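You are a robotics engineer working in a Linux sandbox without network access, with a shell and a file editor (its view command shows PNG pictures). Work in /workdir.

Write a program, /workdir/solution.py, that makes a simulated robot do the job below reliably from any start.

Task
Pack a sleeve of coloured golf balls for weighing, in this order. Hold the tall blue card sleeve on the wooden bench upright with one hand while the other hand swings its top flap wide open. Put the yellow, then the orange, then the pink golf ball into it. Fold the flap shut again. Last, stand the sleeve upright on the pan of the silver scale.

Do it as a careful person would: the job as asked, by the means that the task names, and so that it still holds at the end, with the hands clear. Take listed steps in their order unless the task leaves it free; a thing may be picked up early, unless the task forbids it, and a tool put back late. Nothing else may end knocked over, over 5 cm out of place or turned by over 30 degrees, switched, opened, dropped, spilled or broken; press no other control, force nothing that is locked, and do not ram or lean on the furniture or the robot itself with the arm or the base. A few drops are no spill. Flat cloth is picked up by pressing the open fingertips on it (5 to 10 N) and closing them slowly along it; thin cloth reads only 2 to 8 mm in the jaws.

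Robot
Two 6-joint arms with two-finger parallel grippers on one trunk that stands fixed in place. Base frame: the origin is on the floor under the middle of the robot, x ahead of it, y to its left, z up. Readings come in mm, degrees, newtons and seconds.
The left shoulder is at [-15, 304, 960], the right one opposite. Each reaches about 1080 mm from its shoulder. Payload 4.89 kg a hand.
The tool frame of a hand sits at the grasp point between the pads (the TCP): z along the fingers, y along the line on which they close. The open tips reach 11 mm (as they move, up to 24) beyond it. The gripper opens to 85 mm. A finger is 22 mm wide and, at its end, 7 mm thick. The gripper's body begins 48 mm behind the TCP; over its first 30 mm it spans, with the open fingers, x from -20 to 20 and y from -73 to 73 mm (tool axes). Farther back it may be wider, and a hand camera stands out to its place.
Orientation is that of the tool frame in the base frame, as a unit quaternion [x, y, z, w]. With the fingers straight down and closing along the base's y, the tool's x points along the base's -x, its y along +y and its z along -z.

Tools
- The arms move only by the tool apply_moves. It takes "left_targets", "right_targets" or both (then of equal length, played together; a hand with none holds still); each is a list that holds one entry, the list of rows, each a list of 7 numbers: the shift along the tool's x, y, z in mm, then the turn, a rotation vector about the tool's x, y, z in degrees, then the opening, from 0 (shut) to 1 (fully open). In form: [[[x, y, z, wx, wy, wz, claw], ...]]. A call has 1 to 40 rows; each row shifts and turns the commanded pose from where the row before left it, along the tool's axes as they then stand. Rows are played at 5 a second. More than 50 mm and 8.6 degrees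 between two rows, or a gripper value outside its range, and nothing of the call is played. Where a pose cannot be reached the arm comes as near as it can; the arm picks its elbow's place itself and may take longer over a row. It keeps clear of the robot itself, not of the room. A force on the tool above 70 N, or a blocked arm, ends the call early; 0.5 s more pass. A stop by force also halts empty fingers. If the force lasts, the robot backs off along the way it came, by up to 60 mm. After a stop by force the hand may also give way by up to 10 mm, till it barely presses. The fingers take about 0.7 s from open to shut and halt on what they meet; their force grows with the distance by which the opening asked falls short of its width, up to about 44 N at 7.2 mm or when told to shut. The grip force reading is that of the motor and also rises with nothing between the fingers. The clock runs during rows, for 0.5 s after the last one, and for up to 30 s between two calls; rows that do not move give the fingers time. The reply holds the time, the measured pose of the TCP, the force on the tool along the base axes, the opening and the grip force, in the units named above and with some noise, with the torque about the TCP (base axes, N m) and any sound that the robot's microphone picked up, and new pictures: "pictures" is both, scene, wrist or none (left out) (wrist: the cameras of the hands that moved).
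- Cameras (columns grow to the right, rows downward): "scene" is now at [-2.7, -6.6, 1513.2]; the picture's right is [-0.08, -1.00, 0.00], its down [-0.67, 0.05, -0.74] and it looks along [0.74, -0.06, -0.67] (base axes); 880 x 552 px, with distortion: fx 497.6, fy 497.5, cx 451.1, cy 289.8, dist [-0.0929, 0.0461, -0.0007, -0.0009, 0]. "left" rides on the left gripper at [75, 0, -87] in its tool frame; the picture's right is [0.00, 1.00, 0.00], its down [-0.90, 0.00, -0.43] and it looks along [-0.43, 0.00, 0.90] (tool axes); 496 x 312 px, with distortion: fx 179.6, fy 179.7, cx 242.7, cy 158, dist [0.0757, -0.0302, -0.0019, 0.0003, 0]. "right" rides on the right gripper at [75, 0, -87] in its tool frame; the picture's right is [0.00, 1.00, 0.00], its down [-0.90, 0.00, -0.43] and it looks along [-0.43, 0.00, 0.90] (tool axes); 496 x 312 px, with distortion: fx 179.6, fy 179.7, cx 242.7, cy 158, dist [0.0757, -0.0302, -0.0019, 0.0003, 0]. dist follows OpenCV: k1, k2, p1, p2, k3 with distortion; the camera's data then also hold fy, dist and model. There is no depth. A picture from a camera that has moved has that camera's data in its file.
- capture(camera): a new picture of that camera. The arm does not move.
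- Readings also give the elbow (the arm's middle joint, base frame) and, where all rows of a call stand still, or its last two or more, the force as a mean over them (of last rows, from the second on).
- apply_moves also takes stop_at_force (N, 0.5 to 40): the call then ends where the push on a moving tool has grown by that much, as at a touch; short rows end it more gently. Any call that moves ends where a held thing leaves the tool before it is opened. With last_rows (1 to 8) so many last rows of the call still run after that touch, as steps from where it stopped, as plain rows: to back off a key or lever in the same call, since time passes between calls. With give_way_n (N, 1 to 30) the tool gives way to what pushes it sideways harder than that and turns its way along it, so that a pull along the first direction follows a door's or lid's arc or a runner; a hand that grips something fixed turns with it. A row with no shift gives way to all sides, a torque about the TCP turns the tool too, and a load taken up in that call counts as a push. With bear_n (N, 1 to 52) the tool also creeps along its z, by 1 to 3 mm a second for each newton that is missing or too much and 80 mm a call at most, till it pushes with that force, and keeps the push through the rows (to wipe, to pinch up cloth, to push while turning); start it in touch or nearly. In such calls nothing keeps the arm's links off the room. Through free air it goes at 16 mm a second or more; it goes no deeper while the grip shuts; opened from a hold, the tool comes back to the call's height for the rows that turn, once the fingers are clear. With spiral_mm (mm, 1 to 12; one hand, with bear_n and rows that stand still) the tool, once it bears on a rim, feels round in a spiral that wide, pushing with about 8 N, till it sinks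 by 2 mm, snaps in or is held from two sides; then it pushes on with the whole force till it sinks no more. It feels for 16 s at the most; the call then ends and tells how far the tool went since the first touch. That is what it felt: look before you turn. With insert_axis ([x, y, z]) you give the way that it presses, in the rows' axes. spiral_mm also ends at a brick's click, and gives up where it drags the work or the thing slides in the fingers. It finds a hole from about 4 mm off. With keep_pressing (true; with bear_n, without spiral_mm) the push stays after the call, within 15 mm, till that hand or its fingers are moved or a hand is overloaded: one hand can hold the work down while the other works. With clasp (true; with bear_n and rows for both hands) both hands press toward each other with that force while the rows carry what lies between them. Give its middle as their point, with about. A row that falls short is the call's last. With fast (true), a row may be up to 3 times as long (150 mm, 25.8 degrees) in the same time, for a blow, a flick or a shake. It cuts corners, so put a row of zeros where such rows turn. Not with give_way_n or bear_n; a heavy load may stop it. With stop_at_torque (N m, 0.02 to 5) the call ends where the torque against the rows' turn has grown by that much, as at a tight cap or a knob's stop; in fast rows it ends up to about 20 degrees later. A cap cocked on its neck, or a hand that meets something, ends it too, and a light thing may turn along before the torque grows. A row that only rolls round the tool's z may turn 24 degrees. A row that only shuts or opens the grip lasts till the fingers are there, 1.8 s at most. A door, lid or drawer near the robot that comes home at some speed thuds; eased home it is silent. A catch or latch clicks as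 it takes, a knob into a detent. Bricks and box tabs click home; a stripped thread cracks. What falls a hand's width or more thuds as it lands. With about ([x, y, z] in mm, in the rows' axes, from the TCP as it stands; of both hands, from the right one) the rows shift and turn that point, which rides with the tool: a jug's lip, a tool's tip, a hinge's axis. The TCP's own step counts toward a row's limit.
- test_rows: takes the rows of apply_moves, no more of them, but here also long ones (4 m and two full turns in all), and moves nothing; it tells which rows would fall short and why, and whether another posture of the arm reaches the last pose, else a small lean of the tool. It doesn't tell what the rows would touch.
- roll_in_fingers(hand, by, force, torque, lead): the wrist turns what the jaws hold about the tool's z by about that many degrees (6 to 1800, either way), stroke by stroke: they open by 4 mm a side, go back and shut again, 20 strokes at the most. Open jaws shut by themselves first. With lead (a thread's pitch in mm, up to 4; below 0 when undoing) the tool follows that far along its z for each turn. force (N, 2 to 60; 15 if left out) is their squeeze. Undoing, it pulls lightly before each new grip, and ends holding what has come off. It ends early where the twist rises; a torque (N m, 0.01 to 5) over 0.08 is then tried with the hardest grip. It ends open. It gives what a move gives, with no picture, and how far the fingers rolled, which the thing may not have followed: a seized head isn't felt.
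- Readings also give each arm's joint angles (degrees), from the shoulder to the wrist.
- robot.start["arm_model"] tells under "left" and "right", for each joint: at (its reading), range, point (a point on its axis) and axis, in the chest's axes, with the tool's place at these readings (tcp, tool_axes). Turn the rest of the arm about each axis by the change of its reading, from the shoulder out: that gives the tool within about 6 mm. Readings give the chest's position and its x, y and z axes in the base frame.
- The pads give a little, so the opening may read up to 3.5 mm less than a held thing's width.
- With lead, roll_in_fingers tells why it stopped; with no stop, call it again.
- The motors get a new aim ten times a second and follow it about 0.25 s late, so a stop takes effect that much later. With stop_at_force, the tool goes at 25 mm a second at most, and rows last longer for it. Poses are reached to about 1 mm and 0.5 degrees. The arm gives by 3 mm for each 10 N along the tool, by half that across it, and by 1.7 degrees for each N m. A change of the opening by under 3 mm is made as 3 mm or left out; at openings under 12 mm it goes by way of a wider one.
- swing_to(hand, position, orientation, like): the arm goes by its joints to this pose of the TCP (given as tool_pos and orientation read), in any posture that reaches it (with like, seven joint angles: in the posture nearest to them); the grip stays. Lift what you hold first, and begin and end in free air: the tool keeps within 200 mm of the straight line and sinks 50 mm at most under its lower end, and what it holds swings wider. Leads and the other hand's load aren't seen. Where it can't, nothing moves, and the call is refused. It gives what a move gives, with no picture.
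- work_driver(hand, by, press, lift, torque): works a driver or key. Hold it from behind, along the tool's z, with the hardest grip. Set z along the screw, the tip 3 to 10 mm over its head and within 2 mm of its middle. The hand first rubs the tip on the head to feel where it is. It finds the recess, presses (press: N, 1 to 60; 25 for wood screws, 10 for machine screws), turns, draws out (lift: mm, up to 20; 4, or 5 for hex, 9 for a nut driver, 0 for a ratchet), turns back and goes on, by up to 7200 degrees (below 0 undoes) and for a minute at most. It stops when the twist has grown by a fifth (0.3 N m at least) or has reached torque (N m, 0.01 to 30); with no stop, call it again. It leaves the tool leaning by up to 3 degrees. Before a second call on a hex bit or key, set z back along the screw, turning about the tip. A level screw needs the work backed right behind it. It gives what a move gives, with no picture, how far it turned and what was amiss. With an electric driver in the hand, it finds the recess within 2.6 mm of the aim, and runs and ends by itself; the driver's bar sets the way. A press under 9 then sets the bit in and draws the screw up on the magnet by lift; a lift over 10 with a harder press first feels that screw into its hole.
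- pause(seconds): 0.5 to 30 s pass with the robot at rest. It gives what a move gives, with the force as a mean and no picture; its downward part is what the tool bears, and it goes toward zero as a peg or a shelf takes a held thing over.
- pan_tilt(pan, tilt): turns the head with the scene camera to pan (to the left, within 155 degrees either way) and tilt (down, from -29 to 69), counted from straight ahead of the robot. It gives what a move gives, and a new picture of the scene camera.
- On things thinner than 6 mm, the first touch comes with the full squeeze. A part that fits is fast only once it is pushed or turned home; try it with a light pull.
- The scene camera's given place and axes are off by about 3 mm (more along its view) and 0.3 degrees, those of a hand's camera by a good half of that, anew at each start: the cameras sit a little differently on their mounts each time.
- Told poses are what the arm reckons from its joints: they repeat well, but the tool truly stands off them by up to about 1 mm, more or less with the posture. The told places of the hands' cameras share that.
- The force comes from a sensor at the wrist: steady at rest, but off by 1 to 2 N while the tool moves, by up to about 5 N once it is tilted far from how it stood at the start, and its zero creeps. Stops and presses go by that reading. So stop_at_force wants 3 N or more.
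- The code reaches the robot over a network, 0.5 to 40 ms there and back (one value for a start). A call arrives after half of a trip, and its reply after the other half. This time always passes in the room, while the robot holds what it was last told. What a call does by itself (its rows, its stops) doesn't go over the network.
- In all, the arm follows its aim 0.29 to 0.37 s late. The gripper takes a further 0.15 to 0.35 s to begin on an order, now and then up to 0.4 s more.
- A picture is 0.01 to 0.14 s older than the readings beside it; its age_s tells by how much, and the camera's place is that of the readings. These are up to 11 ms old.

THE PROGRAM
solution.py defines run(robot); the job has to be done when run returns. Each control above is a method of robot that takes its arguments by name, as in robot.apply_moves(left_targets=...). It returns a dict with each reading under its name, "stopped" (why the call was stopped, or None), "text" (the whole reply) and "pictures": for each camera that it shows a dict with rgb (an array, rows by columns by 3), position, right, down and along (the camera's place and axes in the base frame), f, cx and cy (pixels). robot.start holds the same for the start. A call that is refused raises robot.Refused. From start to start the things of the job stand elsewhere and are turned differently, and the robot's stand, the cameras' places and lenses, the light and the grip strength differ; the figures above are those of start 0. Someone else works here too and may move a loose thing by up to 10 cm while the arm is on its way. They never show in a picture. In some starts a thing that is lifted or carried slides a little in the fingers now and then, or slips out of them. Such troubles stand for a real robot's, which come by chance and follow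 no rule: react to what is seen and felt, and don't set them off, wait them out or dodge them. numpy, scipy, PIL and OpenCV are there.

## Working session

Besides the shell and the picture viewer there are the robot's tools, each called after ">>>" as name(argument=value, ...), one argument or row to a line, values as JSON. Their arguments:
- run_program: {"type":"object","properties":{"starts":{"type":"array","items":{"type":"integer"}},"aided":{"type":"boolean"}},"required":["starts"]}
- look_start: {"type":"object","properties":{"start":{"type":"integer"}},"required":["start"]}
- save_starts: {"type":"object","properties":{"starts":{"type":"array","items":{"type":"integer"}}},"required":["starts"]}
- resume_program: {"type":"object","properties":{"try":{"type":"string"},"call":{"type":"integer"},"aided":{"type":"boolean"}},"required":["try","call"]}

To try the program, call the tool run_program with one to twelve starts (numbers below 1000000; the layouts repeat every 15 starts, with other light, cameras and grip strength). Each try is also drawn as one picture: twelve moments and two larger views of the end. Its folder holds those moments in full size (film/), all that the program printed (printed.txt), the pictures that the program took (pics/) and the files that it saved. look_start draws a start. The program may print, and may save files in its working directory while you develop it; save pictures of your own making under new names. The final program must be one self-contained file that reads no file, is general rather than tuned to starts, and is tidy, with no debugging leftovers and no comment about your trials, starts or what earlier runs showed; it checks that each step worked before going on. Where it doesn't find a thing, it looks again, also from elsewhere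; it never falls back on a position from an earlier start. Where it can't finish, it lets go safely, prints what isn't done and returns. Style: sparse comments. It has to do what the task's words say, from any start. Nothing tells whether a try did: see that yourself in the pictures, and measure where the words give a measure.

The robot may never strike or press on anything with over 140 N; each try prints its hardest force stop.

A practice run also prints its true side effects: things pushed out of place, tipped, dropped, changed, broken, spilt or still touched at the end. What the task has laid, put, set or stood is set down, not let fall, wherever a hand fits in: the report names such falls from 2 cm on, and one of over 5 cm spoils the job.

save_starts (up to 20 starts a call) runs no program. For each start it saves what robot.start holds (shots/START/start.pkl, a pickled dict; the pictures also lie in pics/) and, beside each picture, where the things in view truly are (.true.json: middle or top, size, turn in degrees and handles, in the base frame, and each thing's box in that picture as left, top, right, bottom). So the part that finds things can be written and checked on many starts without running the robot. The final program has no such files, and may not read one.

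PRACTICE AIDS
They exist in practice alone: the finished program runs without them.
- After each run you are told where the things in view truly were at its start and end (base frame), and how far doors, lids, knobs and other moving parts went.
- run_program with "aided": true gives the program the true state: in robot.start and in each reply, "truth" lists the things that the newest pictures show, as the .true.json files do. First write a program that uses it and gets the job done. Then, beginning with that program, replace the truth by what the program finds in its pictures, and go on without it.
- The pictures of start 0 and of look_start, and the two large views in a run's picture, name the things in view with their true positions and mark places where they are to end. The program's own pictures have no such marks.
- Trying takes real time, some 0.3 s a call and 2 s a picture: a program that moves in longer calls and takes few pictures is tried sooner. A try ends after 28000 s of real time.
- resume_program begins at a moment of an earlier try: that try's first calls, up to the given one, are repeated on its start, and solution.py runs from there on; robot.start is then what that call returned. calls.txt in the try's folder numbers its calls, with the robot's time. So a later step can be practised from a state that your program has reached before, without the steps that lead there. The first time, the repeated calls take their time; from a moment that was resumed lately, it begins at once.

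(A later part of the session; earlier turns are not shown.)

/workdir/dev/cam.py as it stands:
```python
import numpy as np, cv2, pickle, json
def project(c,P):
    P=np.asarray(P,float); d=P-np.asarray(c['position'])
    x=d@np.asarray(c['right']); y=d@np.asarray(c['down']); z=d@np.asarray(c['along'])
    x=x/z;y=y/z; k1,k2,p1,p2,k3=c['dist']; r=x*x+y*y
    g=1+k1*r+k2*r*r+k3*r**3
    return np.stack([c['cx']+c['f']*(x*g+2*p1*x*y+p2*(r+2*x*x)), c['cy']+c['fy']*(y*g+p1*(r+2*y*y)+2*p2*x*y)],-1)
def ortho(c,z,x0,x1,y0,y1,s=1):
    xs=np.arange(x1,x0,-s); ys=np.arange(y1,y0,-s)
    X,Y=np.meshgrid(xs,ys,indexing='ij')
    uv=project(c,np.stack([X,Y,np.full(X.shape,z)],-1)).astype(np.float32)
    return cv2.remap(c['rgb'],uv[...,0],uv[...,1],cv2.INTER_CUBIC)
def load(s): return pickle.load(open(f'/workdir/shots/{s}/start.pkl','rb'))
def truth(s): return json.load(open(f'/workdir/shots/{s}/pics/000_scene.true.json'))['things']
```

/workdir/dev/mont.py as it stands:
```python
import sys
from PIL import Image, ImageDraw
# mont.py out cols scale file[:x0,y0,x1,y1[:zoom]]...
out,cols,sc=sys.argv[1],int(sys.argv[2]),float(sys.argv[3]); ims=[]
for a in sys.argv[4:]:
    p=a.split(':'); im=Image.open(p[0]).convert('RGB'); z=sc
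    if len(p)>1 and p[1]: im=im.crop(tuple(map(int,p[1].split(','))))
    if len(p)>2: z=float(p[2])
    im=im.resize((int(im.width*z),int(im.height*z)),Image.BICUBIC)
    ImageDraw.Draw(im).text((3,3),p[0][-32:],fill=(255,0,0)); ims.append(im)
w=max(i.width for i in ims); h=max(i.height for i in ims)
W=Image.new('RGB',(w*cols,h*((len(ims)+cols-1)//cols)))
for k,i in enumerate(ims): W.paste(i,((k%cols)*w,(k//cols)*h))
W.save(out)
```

>>> resume_program(
  try="004_start7",
  call=39,
  aided=true,
)

```text
start 7: the program ran to its end; ended at 130 s after 27 calls; force stops 0; side effects: none; picture: runs/005_start7/film.png
truly, at the start (base frame, mm): ball sleeve middle [672.0, -301.0, 966.0], turned 42.0 degrees; sleeve end flap middle [675.0, -304.0, 1052.0], turned to 44.8 degrees (shut 0.0, open 150.0); golf ball middle [669.0, 128.0, 935.0], turned -100.0 degrees; golf ball middle [669.0, 230.0, 935.0], turned -110.0 degrees; golf ball middle [669.0, 333.0, 935.0], turned -79.0 degrees; kitchen scale pan top [758.0, -70.0, 918.0], turned -90.0 degrees; kitchen scale tare button middle [654.0, -125.0, 919.0], slid to -0.0 (shut 0.0, open 2.0); rubber stamp middle [820.0, -330.0, 939.0], turned -99.0 degrees
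truly, at the end (base frame, mm): ball sleeve middle [758.0, -70.0, 984.0], turned 50.0 degrees; sleeve end flap middle [756.0, -68.0, 1051.0], turned to -0.0 degrees (shut 0.0, open 150.0); kitchen scale pan top [758.0, -70.0, 918.0], turned -90.0 degrees; kitchen scale tare button middle [654.0, -125.0, 919.0], slid to -0.0 (shut 0.0, open 2.0); kitchen scale middle [740.0, -70.0, 909.0], turned -90.0 degrees; rubber stamp middle [820.0, -330.0, 939.0], turned -99.0 degrees; ink pad middle [845.0, -225.0, 908.0], turned -90.0 degrees; golf ball middle [720.0, 179.0, 935.0], turned -107.0 degrees; golf ball middle [720.0, 282.0, 935.0], turned -82.0 degrees; blue sample tray middle [720.0, 230.0, 910.0], turned 90.0 degrees; golf ball middle [771.0, 128.0, 935.0], turned -112.0 degrees; golf ball middle [771.0, 333.0, 935.0], turned -82.0 degrees; marker pen middle [980.0, -200.0, 909.0], turned 102.0 degrees; label printer power button middle [940.0, 1.0, 983.0], slid to -0.0 (shut 0.0, open 2.0); sphere case lid middle [698.0, 510.0, 957.0], turned to -0.0 degrees (shut 0.0, open 110.0)
truly, parts that move: sleeve end flap turns from 0 (shut) to 150 (open) degrees: 44.8 at the start, -0 to 150 on the way, -0 at the end; kitchen scale tare button slides from 0 (shut) to 2 (open) mm: -0 at the start, -0 to -0 on the way, -0 at the end; right test bench drawer slides from 0 (shut) to 415 (open) mm: 0 at the start, 0 to 0 on the way, 0 at the end; label printer power button slides from 0 (shut) to 2 (open) mm: -0 at the start, -0 to -0 on the way, -0 at the end; left test bench drawer slides from 0 (shut) to 415 (open) mm: 0 at the start, 0 to 0 on the way, 0 at the end; sphere case lid turns from 0 (shut) to 110 (open) degrees: -0 at the start, -0 to -0 on the way,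 -0 at the end; sphere case hook turns from 0 (shut) to 60 (open) degrees: 0 at the start, 0 to 0 on the way, 0 at the end
 ] F [1.9, 0.0, -0.7] T [-0.01, 0.08, -0.4] w 0.0 18.5 J [25.6, 34.6, 0.0, 80.4, 146.4, 42.2, -50.0]  []  S[623.0, -210.0, 967.0] y90.0 t1 FLAP -0.0
104.4 left 30,10 [616.9, -192.8, 1057.4] err [0.4 0.5 0.6] F [1.0, -0.6, 1.6] T [-0.12, 0.06, -0.36] w 0.0 13.2 J [25.5, 34.6, 0.0, 80.6, 147.0, 42.3, -50.2]  []  S[623.0, -210.0, 967.0] y90.0 t1 FLAP -0.0
105.8 left 30,9 [616.9, -193.2, 1057.3] err [0.4 0.1 1.5] F [0.6, 0.9, 3.8] T [-0.08, 0.07, -0.38] w 0.0 13.4 J [25.5, 34.6, 0.0, 80.6, 147.1, 42.3, -50.2]  []  S[623.0, -210.0, 967.0] y90.0 t1 FLAP -0.0
107.2 left 30,8 [616.4, -193.2, 1057.0] err [-0.1  0.1  2.2] F [1.6, 0.8, 8.1] T [-0.11, 0.09, -0.39] w 0.0 13.4 J [25.6, 34.5, 0.0, 80.7, 147.0, 42.5, -50.3]  []  S[623.0, -210.0, 967.0] y90.0 t0 FLAP -0.0
108.7 left  [615.9, -193.1, 1057.0] err [-0.6  0.2 10.2] F [0.8, 1.0, 2.5] T [-0.03, 0.05, -0.36] w 0.0 13.0 J [25.6, 34.5, 0.0, 80.7, 147.1, 42.4, -50.4] stopped in row 5 (left hand): the force on the tool changed  []  S[622.0, -210.0, 966.0] y90.0 t0 FLAP -0.0
110.7 left  [623.8, -111.1, 1145.7] err [ 0.3 -0.8 -1.1] F [1.3, -0.1, -1.3] T [-0.07, 0.02, -0.36] w 0.0 18.3 J [18.8, 24.0, 0.0, 81.5, 129.8, 39.1, -59.5]  []  S[622.0, -210.0, 967.0] y90.0 t0 FLAP -0.0
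117.4 left  [518.8, 199.5, 1201.8] err [-1.2 -0.5  1.8] F [-0.3, 0.0, 0.8] T [0.02, -0.07, -0.02] w 0.0 18.6 J [10.4, 0.6, 0.0, 80.7, 81.1, 90.0, 10.5]  []  S[622.0, -210.0, 967.0] y90.0 t0 FLAP -0.0
119.4 right  [622.7, -220.9, 1000.9] err [ 0.1  0.1 -0.8] F [2.3, 1.9, 3.8] T [-0.81, 0.16, 0.24] w 47.3 11.7 J [-14.8, 16.4, 0.0, 105.2, 98.1, 33.3, -117.9]  []  S[623.0, -210.0, 996.0] y90.0 t0 FLAP -0.0
122.8 right  [750.6, -78.3, 1002.7] err [-0.3  0.1  0.7] F [2.6, -0.3, 3.7] T [-0.57, 0.47, 0.25] w 47.3 12.5 J [4.8, 32.1, 0.0, 102.4, 185.5, 52.0, -26.4]  []  S[758.0, -70.0, 997.0] y50.0 t1 FLAP -0.0
125.3 right  [750.6, -78.2, 990.3] err [-0.3  0.2  6.3] F [2.5, 0.6, 4.9] T [-0.57, 0.42, 0.17] w 47.3 12.3 J [4.9, 33.2, 0.0, 102.8, 186.9, 52.4, -26.8] stopped in row 10 (right hand): the force on the tool change []  S[758.0, -70.0, 984.0] y50.0 t0 FLAP -0.0
126.5 right grip [750.6, -78.2, 990.3] err None F [2.2, 0.3, 4.7] T [-0.55, 0.41, 0.17] w 75.1 0.0 J [4.9, 33.2, 0.0, 102.8, 186.9, 52.4, -26.8]  []  S[758.0, -70.0, 984.0] y50.0 t0 FLAP -0.0
129.9 right  [623.6, -232.2, 1120.9] err [ 1.2 -0.6  0.9] F [2.8, 0.9, 4.5] T [-0.57, 0.43, 0.15] w 75.1 0.2 J [-14.5, -1.1, 0.0, 121.9, 157.1, 38.7, -46.7]  []  S[758.0, -70.0, 984.0] y50.0 t0 FLAP -0.0
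```

```bash
cd /workdir/runs/005_start7; sed -E 's/ J \[[^]]*\]//; s/ T \[[^]]*\]//; s/err None//' printed.txt | sed -n '1,15p' | cut -c1-170; grep -o "\['[^]]*\]" printed.txt; ls pics | grep png | tail -16| tr '\n' ' '; cd pics; L=$(ls *left.png | tail -6); python3 ../../../dev/mont.py /tmp/a.png 3 1.1 $L $(ls *right.png | tail -1) $(ls *scene.png | tail -1):380,130,740,356:1.5 $(ls *scene.png | tail -3 | head -1):520,140,700,253:3
```

```text
79.3 left  [708.7, -150.4, 1116.8] err [ 0.2 -0.1  0. ] F [1.1, 0.0, -1.0] w 0.0 18.6  []  S[623.0, -210.0, 967.0] y90.0 t1 FLAP 150.0
80.9 left  [708.9, -182.9, 1032.0] err [ 0.4 -0.6 -0.8] F [1.7, 0.2, -0.7] w 0.0 18.4  []  S[623.0, -210.0, 967.0] y90.0 t1 FLAP 150.0
83.1 left -42,-12 [688.1, -182.3, 1035.3] err [-0.4  0.   0.5] F [1.7, 0.1, -1.4] w 0.0 18.1  []  S[623.0, -210.0, 967.0] y90.0 t1 FLAP 150.0
84.7 left -36,-4 [682.9, -182.1, 1042.6] err [ 0.4  0.2 -0.2] F [1.6, 0.0, -0.9] w 0.0 18.6  []  S[623.0, -210.0, 967.0] y90.0 t1 FLAP 144.2
86.3 left -32,4 [678.9, -182.4, 1050.3] err [ 0.4 -0.1 -0.5] F [2.0, 0.4, -1.3] w 0.0 18.1  []  S[623.0, -210.0, 967.0] y90.0 t1 FLAP 127.1
88.3 left -20,18 [666.0, -185.8, 1065.1] err [-0.5 -0.5  0.3] F [2.1, 0.3, -1.2] w 0.0 18.4  []  S[623.0, -210.0, 967.0] y90.0 t1 FLAP 96.2
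90.3 left -7,28 [654.2, -189.4, 1075.3] err [0.7 0.9 0.5] F [1.8, -0.2, -1.3] w 0.0 18.5  []  S[623.0, -210.0, 967.0] y90.0 t1 FLAP 76.1
92.3 left 10,33 [636.1, -193.9, 1079.1] err [-0.4 -0.6 -0.7] F [2.0, 0.4, -1.4] w 0.0 18.4  []  S[623.0, -210.0, 967.0] y90.0 t1 FLAP 51.4
93.9 left 18,33 [628.5, -193.4, 1079.7] err [ 0.  -0.1 -0.1] F [2.2, 0.1, -1.2] w 0.0 18.6  []  S[623.0, -210.0, 967.0] y90.0 t1 FLAP 42.0
95.8 left 26,23 [621.0, -193.6, 1070.2] err [ 0.5 -0.3  0.4] F [1.9, 0.4, -0.4] w 0.0 18.5  []  S[623.0, -210.0, 967.0] y90.0 t1 FLAP 21.6
97.4 left 28,19 [617.9, -193.6, 1066.1] err [-0.6 -0.3  0.3] F [1.6, -0.1, -0.3] w 0.0 18.8  []  S[623.0, -210.0, 967.0] y90.0 t1 FLAP 13.7
98.8 left 29,16 [617.8, -193.5, 1061.9] err [ 0.3 -0.2 -0.9] F [1.9, 0.3, -0.8] w 0.0 18.4  ['heard: click']  S[623.0, -210.0, 967.0] y90.0 t1 FLAP -0.0
100.2 left 30,14 [615.7, -192.8, 1060.9] err [-0.8  0.5  0.1] F [2.0, -0.5, -0.7] w 0.0 19.0  []  S[623.0, -210.0, 967.0] y90.0 t1 FLAP -0.0
101.6 left 30,12 [617.0, -193.5, 1058.7] err [ 0.5 -0.2 -0.1] F [1.8, 0.4, -1.3] w 0.0 19.1  []  S[623.0, -210.0, 967.0] y90.0 t1 FLAP -0.0
103.0 left 30,11 [616.1, -193.7, 1057.8] err [-0.4 -0.4  0. ] F [1.9, 0.0, -0.7] w 0.0 18.5  []  S[623.0, -210.0, 967.0] y90.0 t1 FLAP -0.0
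['heard: click']
051_left.png 051_scene.png 053_left.png 053_scene.png 055_left.png 055_scene.png 062_left.png 062_scene.png 071_left.png 071_scene.png 073_left.png 073_scene.png 075_left.png 075_scene.png 081_right.png 081_scene.png 
```

View /tmp/a.png

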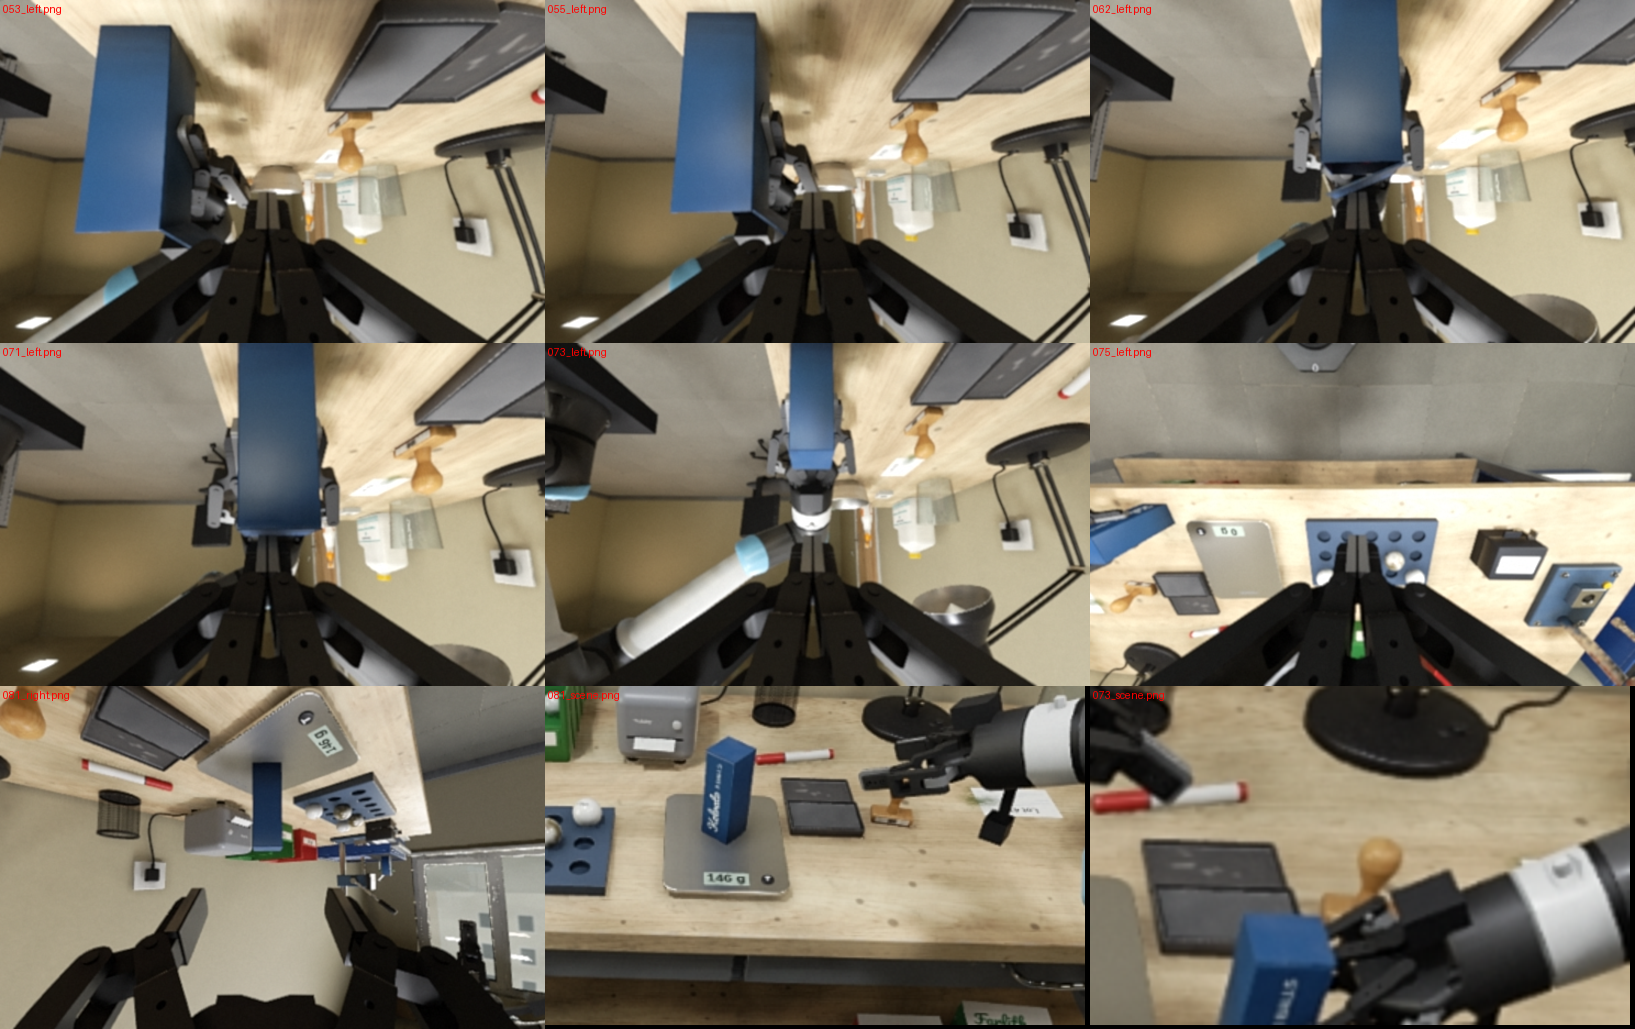

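>>> save_starts(
  starts=[15,16,17,18,19,20,21,22,23,24,25,26,27,28,29,30,31,32,33,34],
)

```text
shots/15: start.pkl, pics/000_scene.true.json, pics/000_right.true.json, pics/000_left.true.json
shots/16: start.pkl, pics/000_scene.true.json, pics/000_right.true.json, pics/000_left.true.json
shots/17: start.pkl, pics/000_scene.true.json, pics/000_right.true.json, pics/000_left.true.json
shots/18: start.pkl, pics/000_scene.true.json, pics/000_right.true.json, pics/000_left.true.json
shots/19: start.pkl, pics/000_scene.true.json, pics/000_right.true.json, pics/000_left.true.json
shots/20: start.pkl, pics/000_scene.true.json, pics/000_right.true.json, pics/000_left.true.json
shots/21: start.pkl, pics/000_scene.true.json, pics/000_right.true.json, pics/000_left.true.json
shots/22: start.pkl, pics/000_scene.true.json, pics/000_right.true.json, pics/000_left.true.json
shots/23: start.pkl, pics/000_scene.true.json, pics/000_right.true.json, pics/000_left.true.json
shots/24: start.pkl, pics/000_scene.true.json, pics/000_right.true.json, pics/000_left.true.json
shots/25: start.pkl, pics/000_scene.true.json, pics/000_right.true.json, pics/000_left.true.json
shots/26: start.pkl, pics/000_scene.true.json, pics/000_right.true.json, pics/000_left.true.json
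shots/27: start.pkl, pics/000_scene.true.json, pics/000_right.true.json, pics/000_left.true.json
shots/28: start.pkl, pics/000_scene.true.json, pics/000_right.true.json, pics/000_left.true.json
shots/29: start.pkl, pics/000_scene.true.json, pics/000_right.true.json, pics/000_left.true.json
shots/30: start.pkl, pics/000_scene.true.json, pics/000_right.true.json, pics/000_left.true.json
shots/31: start.pkl, pics/000_scene.true.json, pics/000_right.true.json, pics/000_left.true.json
shots/32: start.pkl, pics/000_scene.true.json, pics/000_right.true.json, pics/000_left.true.json
shots/33: start.pkl, pics/000_scene.true.json, pics/000_right.true.json, pics/000_left.true.json
shots/34: start.pkl, pics/000_scene.true.json, pics/000_right.true.json, pics/000_left.true.json
```

>>> save_starts(
  starts=[35,36,37,38,39,40,41,42,43,44,45,46,47,48,49,50,51,52,53,54],
)

```text
shots/35: start.pkl, pics/000_scene.true.json, pics/000_right.true.json, pics/000_left.true.json
shots/36: start.pkl, pics/000_scene.true.json, pics/000_right.true.json, pics/000_left.true.json
shots/37: start.pkl, pics/000_scene.true.json, pics/000_right.true.json, pics/000_left.true.json
shots/38: start.pkl, pics/000_scene.true.json, pics/000_right.true.json, pics/000_left.true.json
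shots/39: start.pkl, pics/000_scene.true.json, pics/000_right.true.json, pics/000_left.true.json
shots/40: start.pkl, pics/000_scene.true.json, pics/000_right.true.json, pics/000_left.true.json
shots/41: start.pkl, pics/000_scene.true.json, pics/000_right.true.json, pics/000_left.true.json
shots/42: start.pkl, pics/000_scene.true.json, pics/000_right.true.json, pics/000_left.true.json
shots/43: start.pkl, pics/000_scene.true.json, pics/000_right.true.json, pics/000_left.true.json
shots/44: start.pkl, pics/000_scene.true.json, pics/000_right.true.json, pics/000_left.true.json
shots/45: start.pkl, pics/000_scene.true.json, pics/000_right.true.json, pics/000_left.true.json
shots/46: start.pkl, pics/000_scene.true.json, pics/000_right.true.json, pics/000_left.true.json
shots/47: start.pkl, pics/000_scene.true.json, pics/000_right.true.json, pics/000_left.true.json
shots/48: start.pkl, pics/000_scene.true.json, pics/000_right.true.json, pics/000_left.true.json
shots/49: start.pkl, pics/000_scene.true.json, pics/000_right.true.json, pics/000_left.true.json
shots/50: start.pkl, pics/000_scene.true.json, pics/000_right.true.json, pics/000_left.true.json
shots/51: start.pkl, pics/000_scene.true.json, pics/000_right.true.json, pics/000_left.true.json
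shots/52: start.pkl, pics/000_scene.true.json, pics/000_right.true.json, pics/000_left.true.json
shots/53: start.pkl, pics/000_scene.true.json, pics/000_right.true.json, pics/000_left.true.json
shots/54: start.pkl, pics/000_scene.true.json, pics/000_right.true.json, pics/000_left.true.json
```

>>> save_starts(
  starts=[55,56,57,58,59,60,61,62,63,64,65,66,67,68,69,70,71,72,73,74],
)

```text
shots/55: start.pkl, pics/000_scene.true.json, pics/000_right.true.json, pics/000_left.true.json
shots/56: start.pkl, pics/000_scene.true.json, pics/000_right.true.json, pics/000_left.true.json
shots/57: start.pkl, pics/000_scene.true.json, pics/000_right.true.json, pics/000_left.true.json
shots/58: start.pkl, pics/000_scene.true.json, pics/000_right.true.json, pics/000_left.true.json
shots/59: start.pkl, pics/000_scene.true.json, pics/000_right.true.json, pics/000_left.true.json
shots/60: start.pkl, pics/000_scene.true.json, pics/000_right.true.json, pics/000_left.true.json
shots/61: start.pkl, pics/000_scene.true.json, pics/000_right.true.json, pics/000_left.true.json
shots/62: start.pkl, pics/000_scene.true.json, pics/000_right.true.json, pics/000_left.true.json
shots/63: start.pkl, pics/000_scene.true.json, pics/000_right.true.json, pics/000_left.true.json
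shots/64: start.pkl, pics/000_scene.true.json, pics/000_right.true.json, pics/000_left.true.json
shots/65: start.pkl, pics/000_scene.true.json, pics/000_right.true.json, pics/000_left.true.json
shots/66: start.pkl, pics/000_scene.true.json, pics/000_right.true.json, pics/000_left.true.json
shots/67: start.pkl, pics/000_scene.true.json, pics/000_right.true.json, pics/000_left.true.json
shots/68: start.pkl, pics/000_scene.true.json, pics/000_right.true.json, pics/000_left.true.json
shots/69: start.pkl, pics/000_scene.true.json, pics/000_right.true.json, pics/000_left.true.json
shots/70: start.pkl, pics/000_scene.true.json, pics/000_right.true.json, pics/000_left.true.json
shots/71: start.pkl, pics/000_scene.true.json, pics/000_right.true.json, pics/000_left.true.json
shots/72: start.pkl, pics/000_scene.true.json, pics/000_right.true.json, pics/000_left.true.json
shots/73: start.pkl, pics/000_scene.true.json, pics/000_right.true.json, pics/000_left.true.json
shots/74: start.pkl, pics/000_scene.true.json, pics/000_right.true.json, pics/000_left.true.json
```

```bash
cd /workdir; python3 -c "
import sys; sys.path.insert(0,'dev')
from cam import *
for s in (0,15,30,45,60,3,18,33,48): print(s,truth(s)[0]['centre'],truth(s)[0]['yaw'],load(s)['head pan, tilt'],load(s)['left_tool_pos'],load(s)['pictures']['scene']['f'])
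T=[]
for s in range(15,75,2):
    c=load(s)['pictures']['scene']; pan=[t for t in truth(s) if t['name']=='kitchen scale pan']
    x,y=(pan[0]['top'][:2] if pan else (750,-120))
    o=ortho(c,918,x-260,x+160,y-420,y+480,3).copy(); cv2.putText(o,str(s),(2,12),0,.45,(255,0,0)); T.append(o)
cv2.imwrite('/tmp/o.png',np.vstack([np.hstack(T[i:i+5]) for i in range(0,30,5)])[...,::-1])
"
```

```text
0 [642.0, -273.0, 966.0] -82.0 [-4.6, 42.1] [384.6, 49.6, 1224.4] 497.6
15 [642.0, -273.0, 966.0] -82.0 [1.0, 42.1] [383.7, 59.6, 1223.8] 475.8
30 [642.0, -273.0, 966.0] -82.0 [-7.3, 46.2] [383.4, 59.3, 1280.8] 502.9
45 [642.0, -273.0, 966.0] -82.0 [-3.6, 47.2] [376.8, 95.7, 1244.9] 383.1
60 [642.0, -273.0, 966.0] -82.0 [1.3, 49.0] [383.9, 56.2, 1223.7] 429.6
3 [638.0, -480.0, 966.0] 10.0 [-19.3, 45.3] [386.8, 33.0, 1260.7] 383.0
18 [638.0, -480.0, 966.0] 10.0 [-17.1, 28.5] [386.2, -33.1, 1276.4] 389.8
33 [638.0, -480.0, 966.0] 10.0 [-18.8, 43.9] [388.1, 19.3, 1223.9] 381.3
48 [638.0, -480.0, 966.0] 10.0 [-12.8, 31.1] [387.2, -26.2, 1224.1] 439.1
```

View /tmp/o.png

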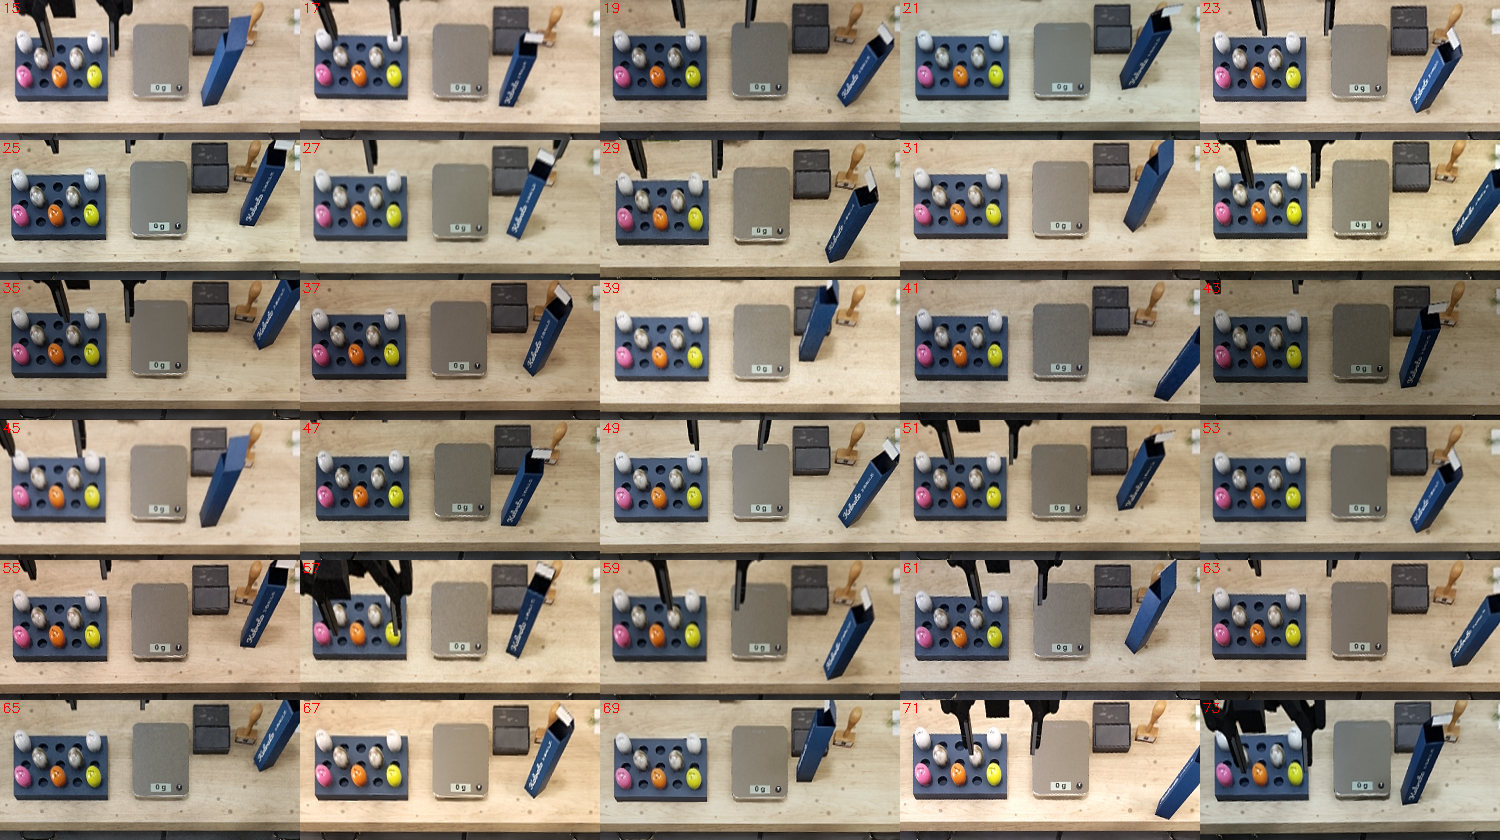

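```bash
cd /workdir; cat > dev/st.py <<'E'
import sys; sys.path.insert(0,'dev')
from cam import *
np.set_printoptions(precision=2,suppress=True,linewidth=200)
def samp(c,P,r=0):
    uv=project(c,P).astype(np.float32).reshape(-1,1,2)
    return cv2.remap(c['rgb'],uv[...,0],uv[...,1],cv2.INTER_LINEAR).reshape(-1,3).astype(float)
from collections import defaultdict
D=defaultdict(list)
for s in range(75):
    c=load(s)['pictures']['scene']; T=truth(s)
    pan=[t for t in T if t['name']=='kitchen scale pan']
    if not pan: continue
    p=np.array(pan[0]['top'])
    g=np.array([[x,y,0] for x in np.linspace(-1,1,7) for y in np.linspace(-1,1,7)])
    wood=np.median(samp(c,p+[-165,0,-18]+g*[15,300,0]),0); D['wood'].append(wood)
    k=np.array([200,180,150])/wood
    for n,q,e in (('pan',[0,0,0],40),('disp',[-104,18,0],3),('yellow',[-89,198,17],6),('orange',[-89,300,17],6),('pink',[-89,403,17],6),('tray',[-110,250,2],5),('pad',[70,-155,-5],15),('stamp',[62,-260,45],3)):
        v=np.median(samp(c,p+q+g*e),0); D[n].append(v*k)
        D[n+'_hsv'].append(cv2.cvtColor(np.float32([[v*k/255]]),cv2.COLOR_RGB2HSV)[0,0]); D[n+'_rawhsv'].append(cv2.cvtColor(np.float32([[v/255]]),cv2.COLOR_RGB2HSV)[0,0])
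    v=np.median(samp(c,np.array(T[0]['centre'])+g*8),0); D['sleeve'].append(v*k)
for n,v in D.items():
    if n.endswith('hsv') and n[:3] in ('pan','dis','tra','pad'): continue
    print(n,*np.percentile(v,[2,10,50,90,98],axis=0))
E
python3 dev/st.py
```

```text
wood [154.76 142.8  119.32] [189.  173.4 148.4] [208. 192. 171.] [232.2 217.6 196.2] [251.08 227.72 207.64]
pan [107.88 100.45  85.72] [110.99 103.56  89.03] [118.14 109.57  94.9 ] [129.93 119.1  101.78] [134.67 122.98 104.46]
disp [105.7  111.82 100.34] [126.15 132.06 118.3 ] [169.96 175.85 159.88] [177.8  181.79 164.87] [181.88 182.84 167.67]
yellow [181.32 176.54  16.31] [186.96 182.11  19.79] [199.15 192.56  36.56] [208.34 204.49  71.68] [212.63 210.21  90.14]
yellow_hsv [55.21  0.57  0.71] [56.7   0.65  0.73] [58.03  0.82  0.78] [59.08  0.9   0.82] [59.37  0.91  0.83]
yellow_rawhsv [56.21  0.51  0.59] [57.74  0.63  0.74] [60.37  0.8   0.82] [62.9   0.89  0.91] [65.06  0.91  0.96]
orange [180.39  85.86  15.77] [190.98  96.97  19.44] [200.   114.31  34.67] [209.94 132.32  66.13] [215.79 140.44  77.61]
orange_hsv [25.22  0.63  0.71] [26.    0.68  0.75] [27.95  0.83  0.78] [30.11  0.9   0.82] [30.88  0.91  0.85]
orange_rawhsv [25.18  0.59  0.6 ] [26.09  0.65  0.73] [28.4   0.82  0.82] [31.53  0.89  0.91] [32.63  0.91  0.97]
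pink [178.45  76.49 112.16] [185.06  85.52 122.52] [195.35 100.65 137.36] [205.19 120.96 151.81] [216.65 130.24 161.66]
pink_hsv [333.44   0.38   0.7 ] [335.06   0.41   0.73] [337.58   0.49   0.77] [339.69   0.54   0.8 ] [342.14   0.57   0.85]
pink_rawhsv [318.03   0.36   0.58] [322.83   0.38   0.72] [330.61   0.46   0.8 ] [336.19   0.54   0.9 ] [338.39   0.56   0.96]
tray [46.51 58.64 76.04] [58.26 71.88 88.56] [67.31 80.21 97.79] [ 77.72  88.13 103.51] [ 79.92  91.04 108.47]
pad [36.46 57.2  64.55] [64.52 64.11 67.68] [77.35 74.29 74.21] [88.13 84.23 84.84] [96.31 92.57 90.99]
stamp [18.72 15.89 17.96] [144.04 100.14  56.77] [176.41 139.23  90.35] [190.54 151.67 102.68] [192.75 164.92 141.38]
stamp_hsv [26.98  0.11  0.07] [30.04  0.39  0.56] [32.63  0.5   0.69] [34.25  0.61  0.75] [164.43   0.63   0.76]
stamp_rawhsv [24.76  0.08  0.09] [28.89  0.33  0.55] [33.13  0.45  0.71] [35.66  0.57  0.82] [263.4    0.61   0.86]
sleeve [11.03 22.68 38.96] [13.68 30.1  53.9 ] [23.91 42.53 67.92] [35.51 62.43 95.42] [ 44.52  72.87 113.17]
```

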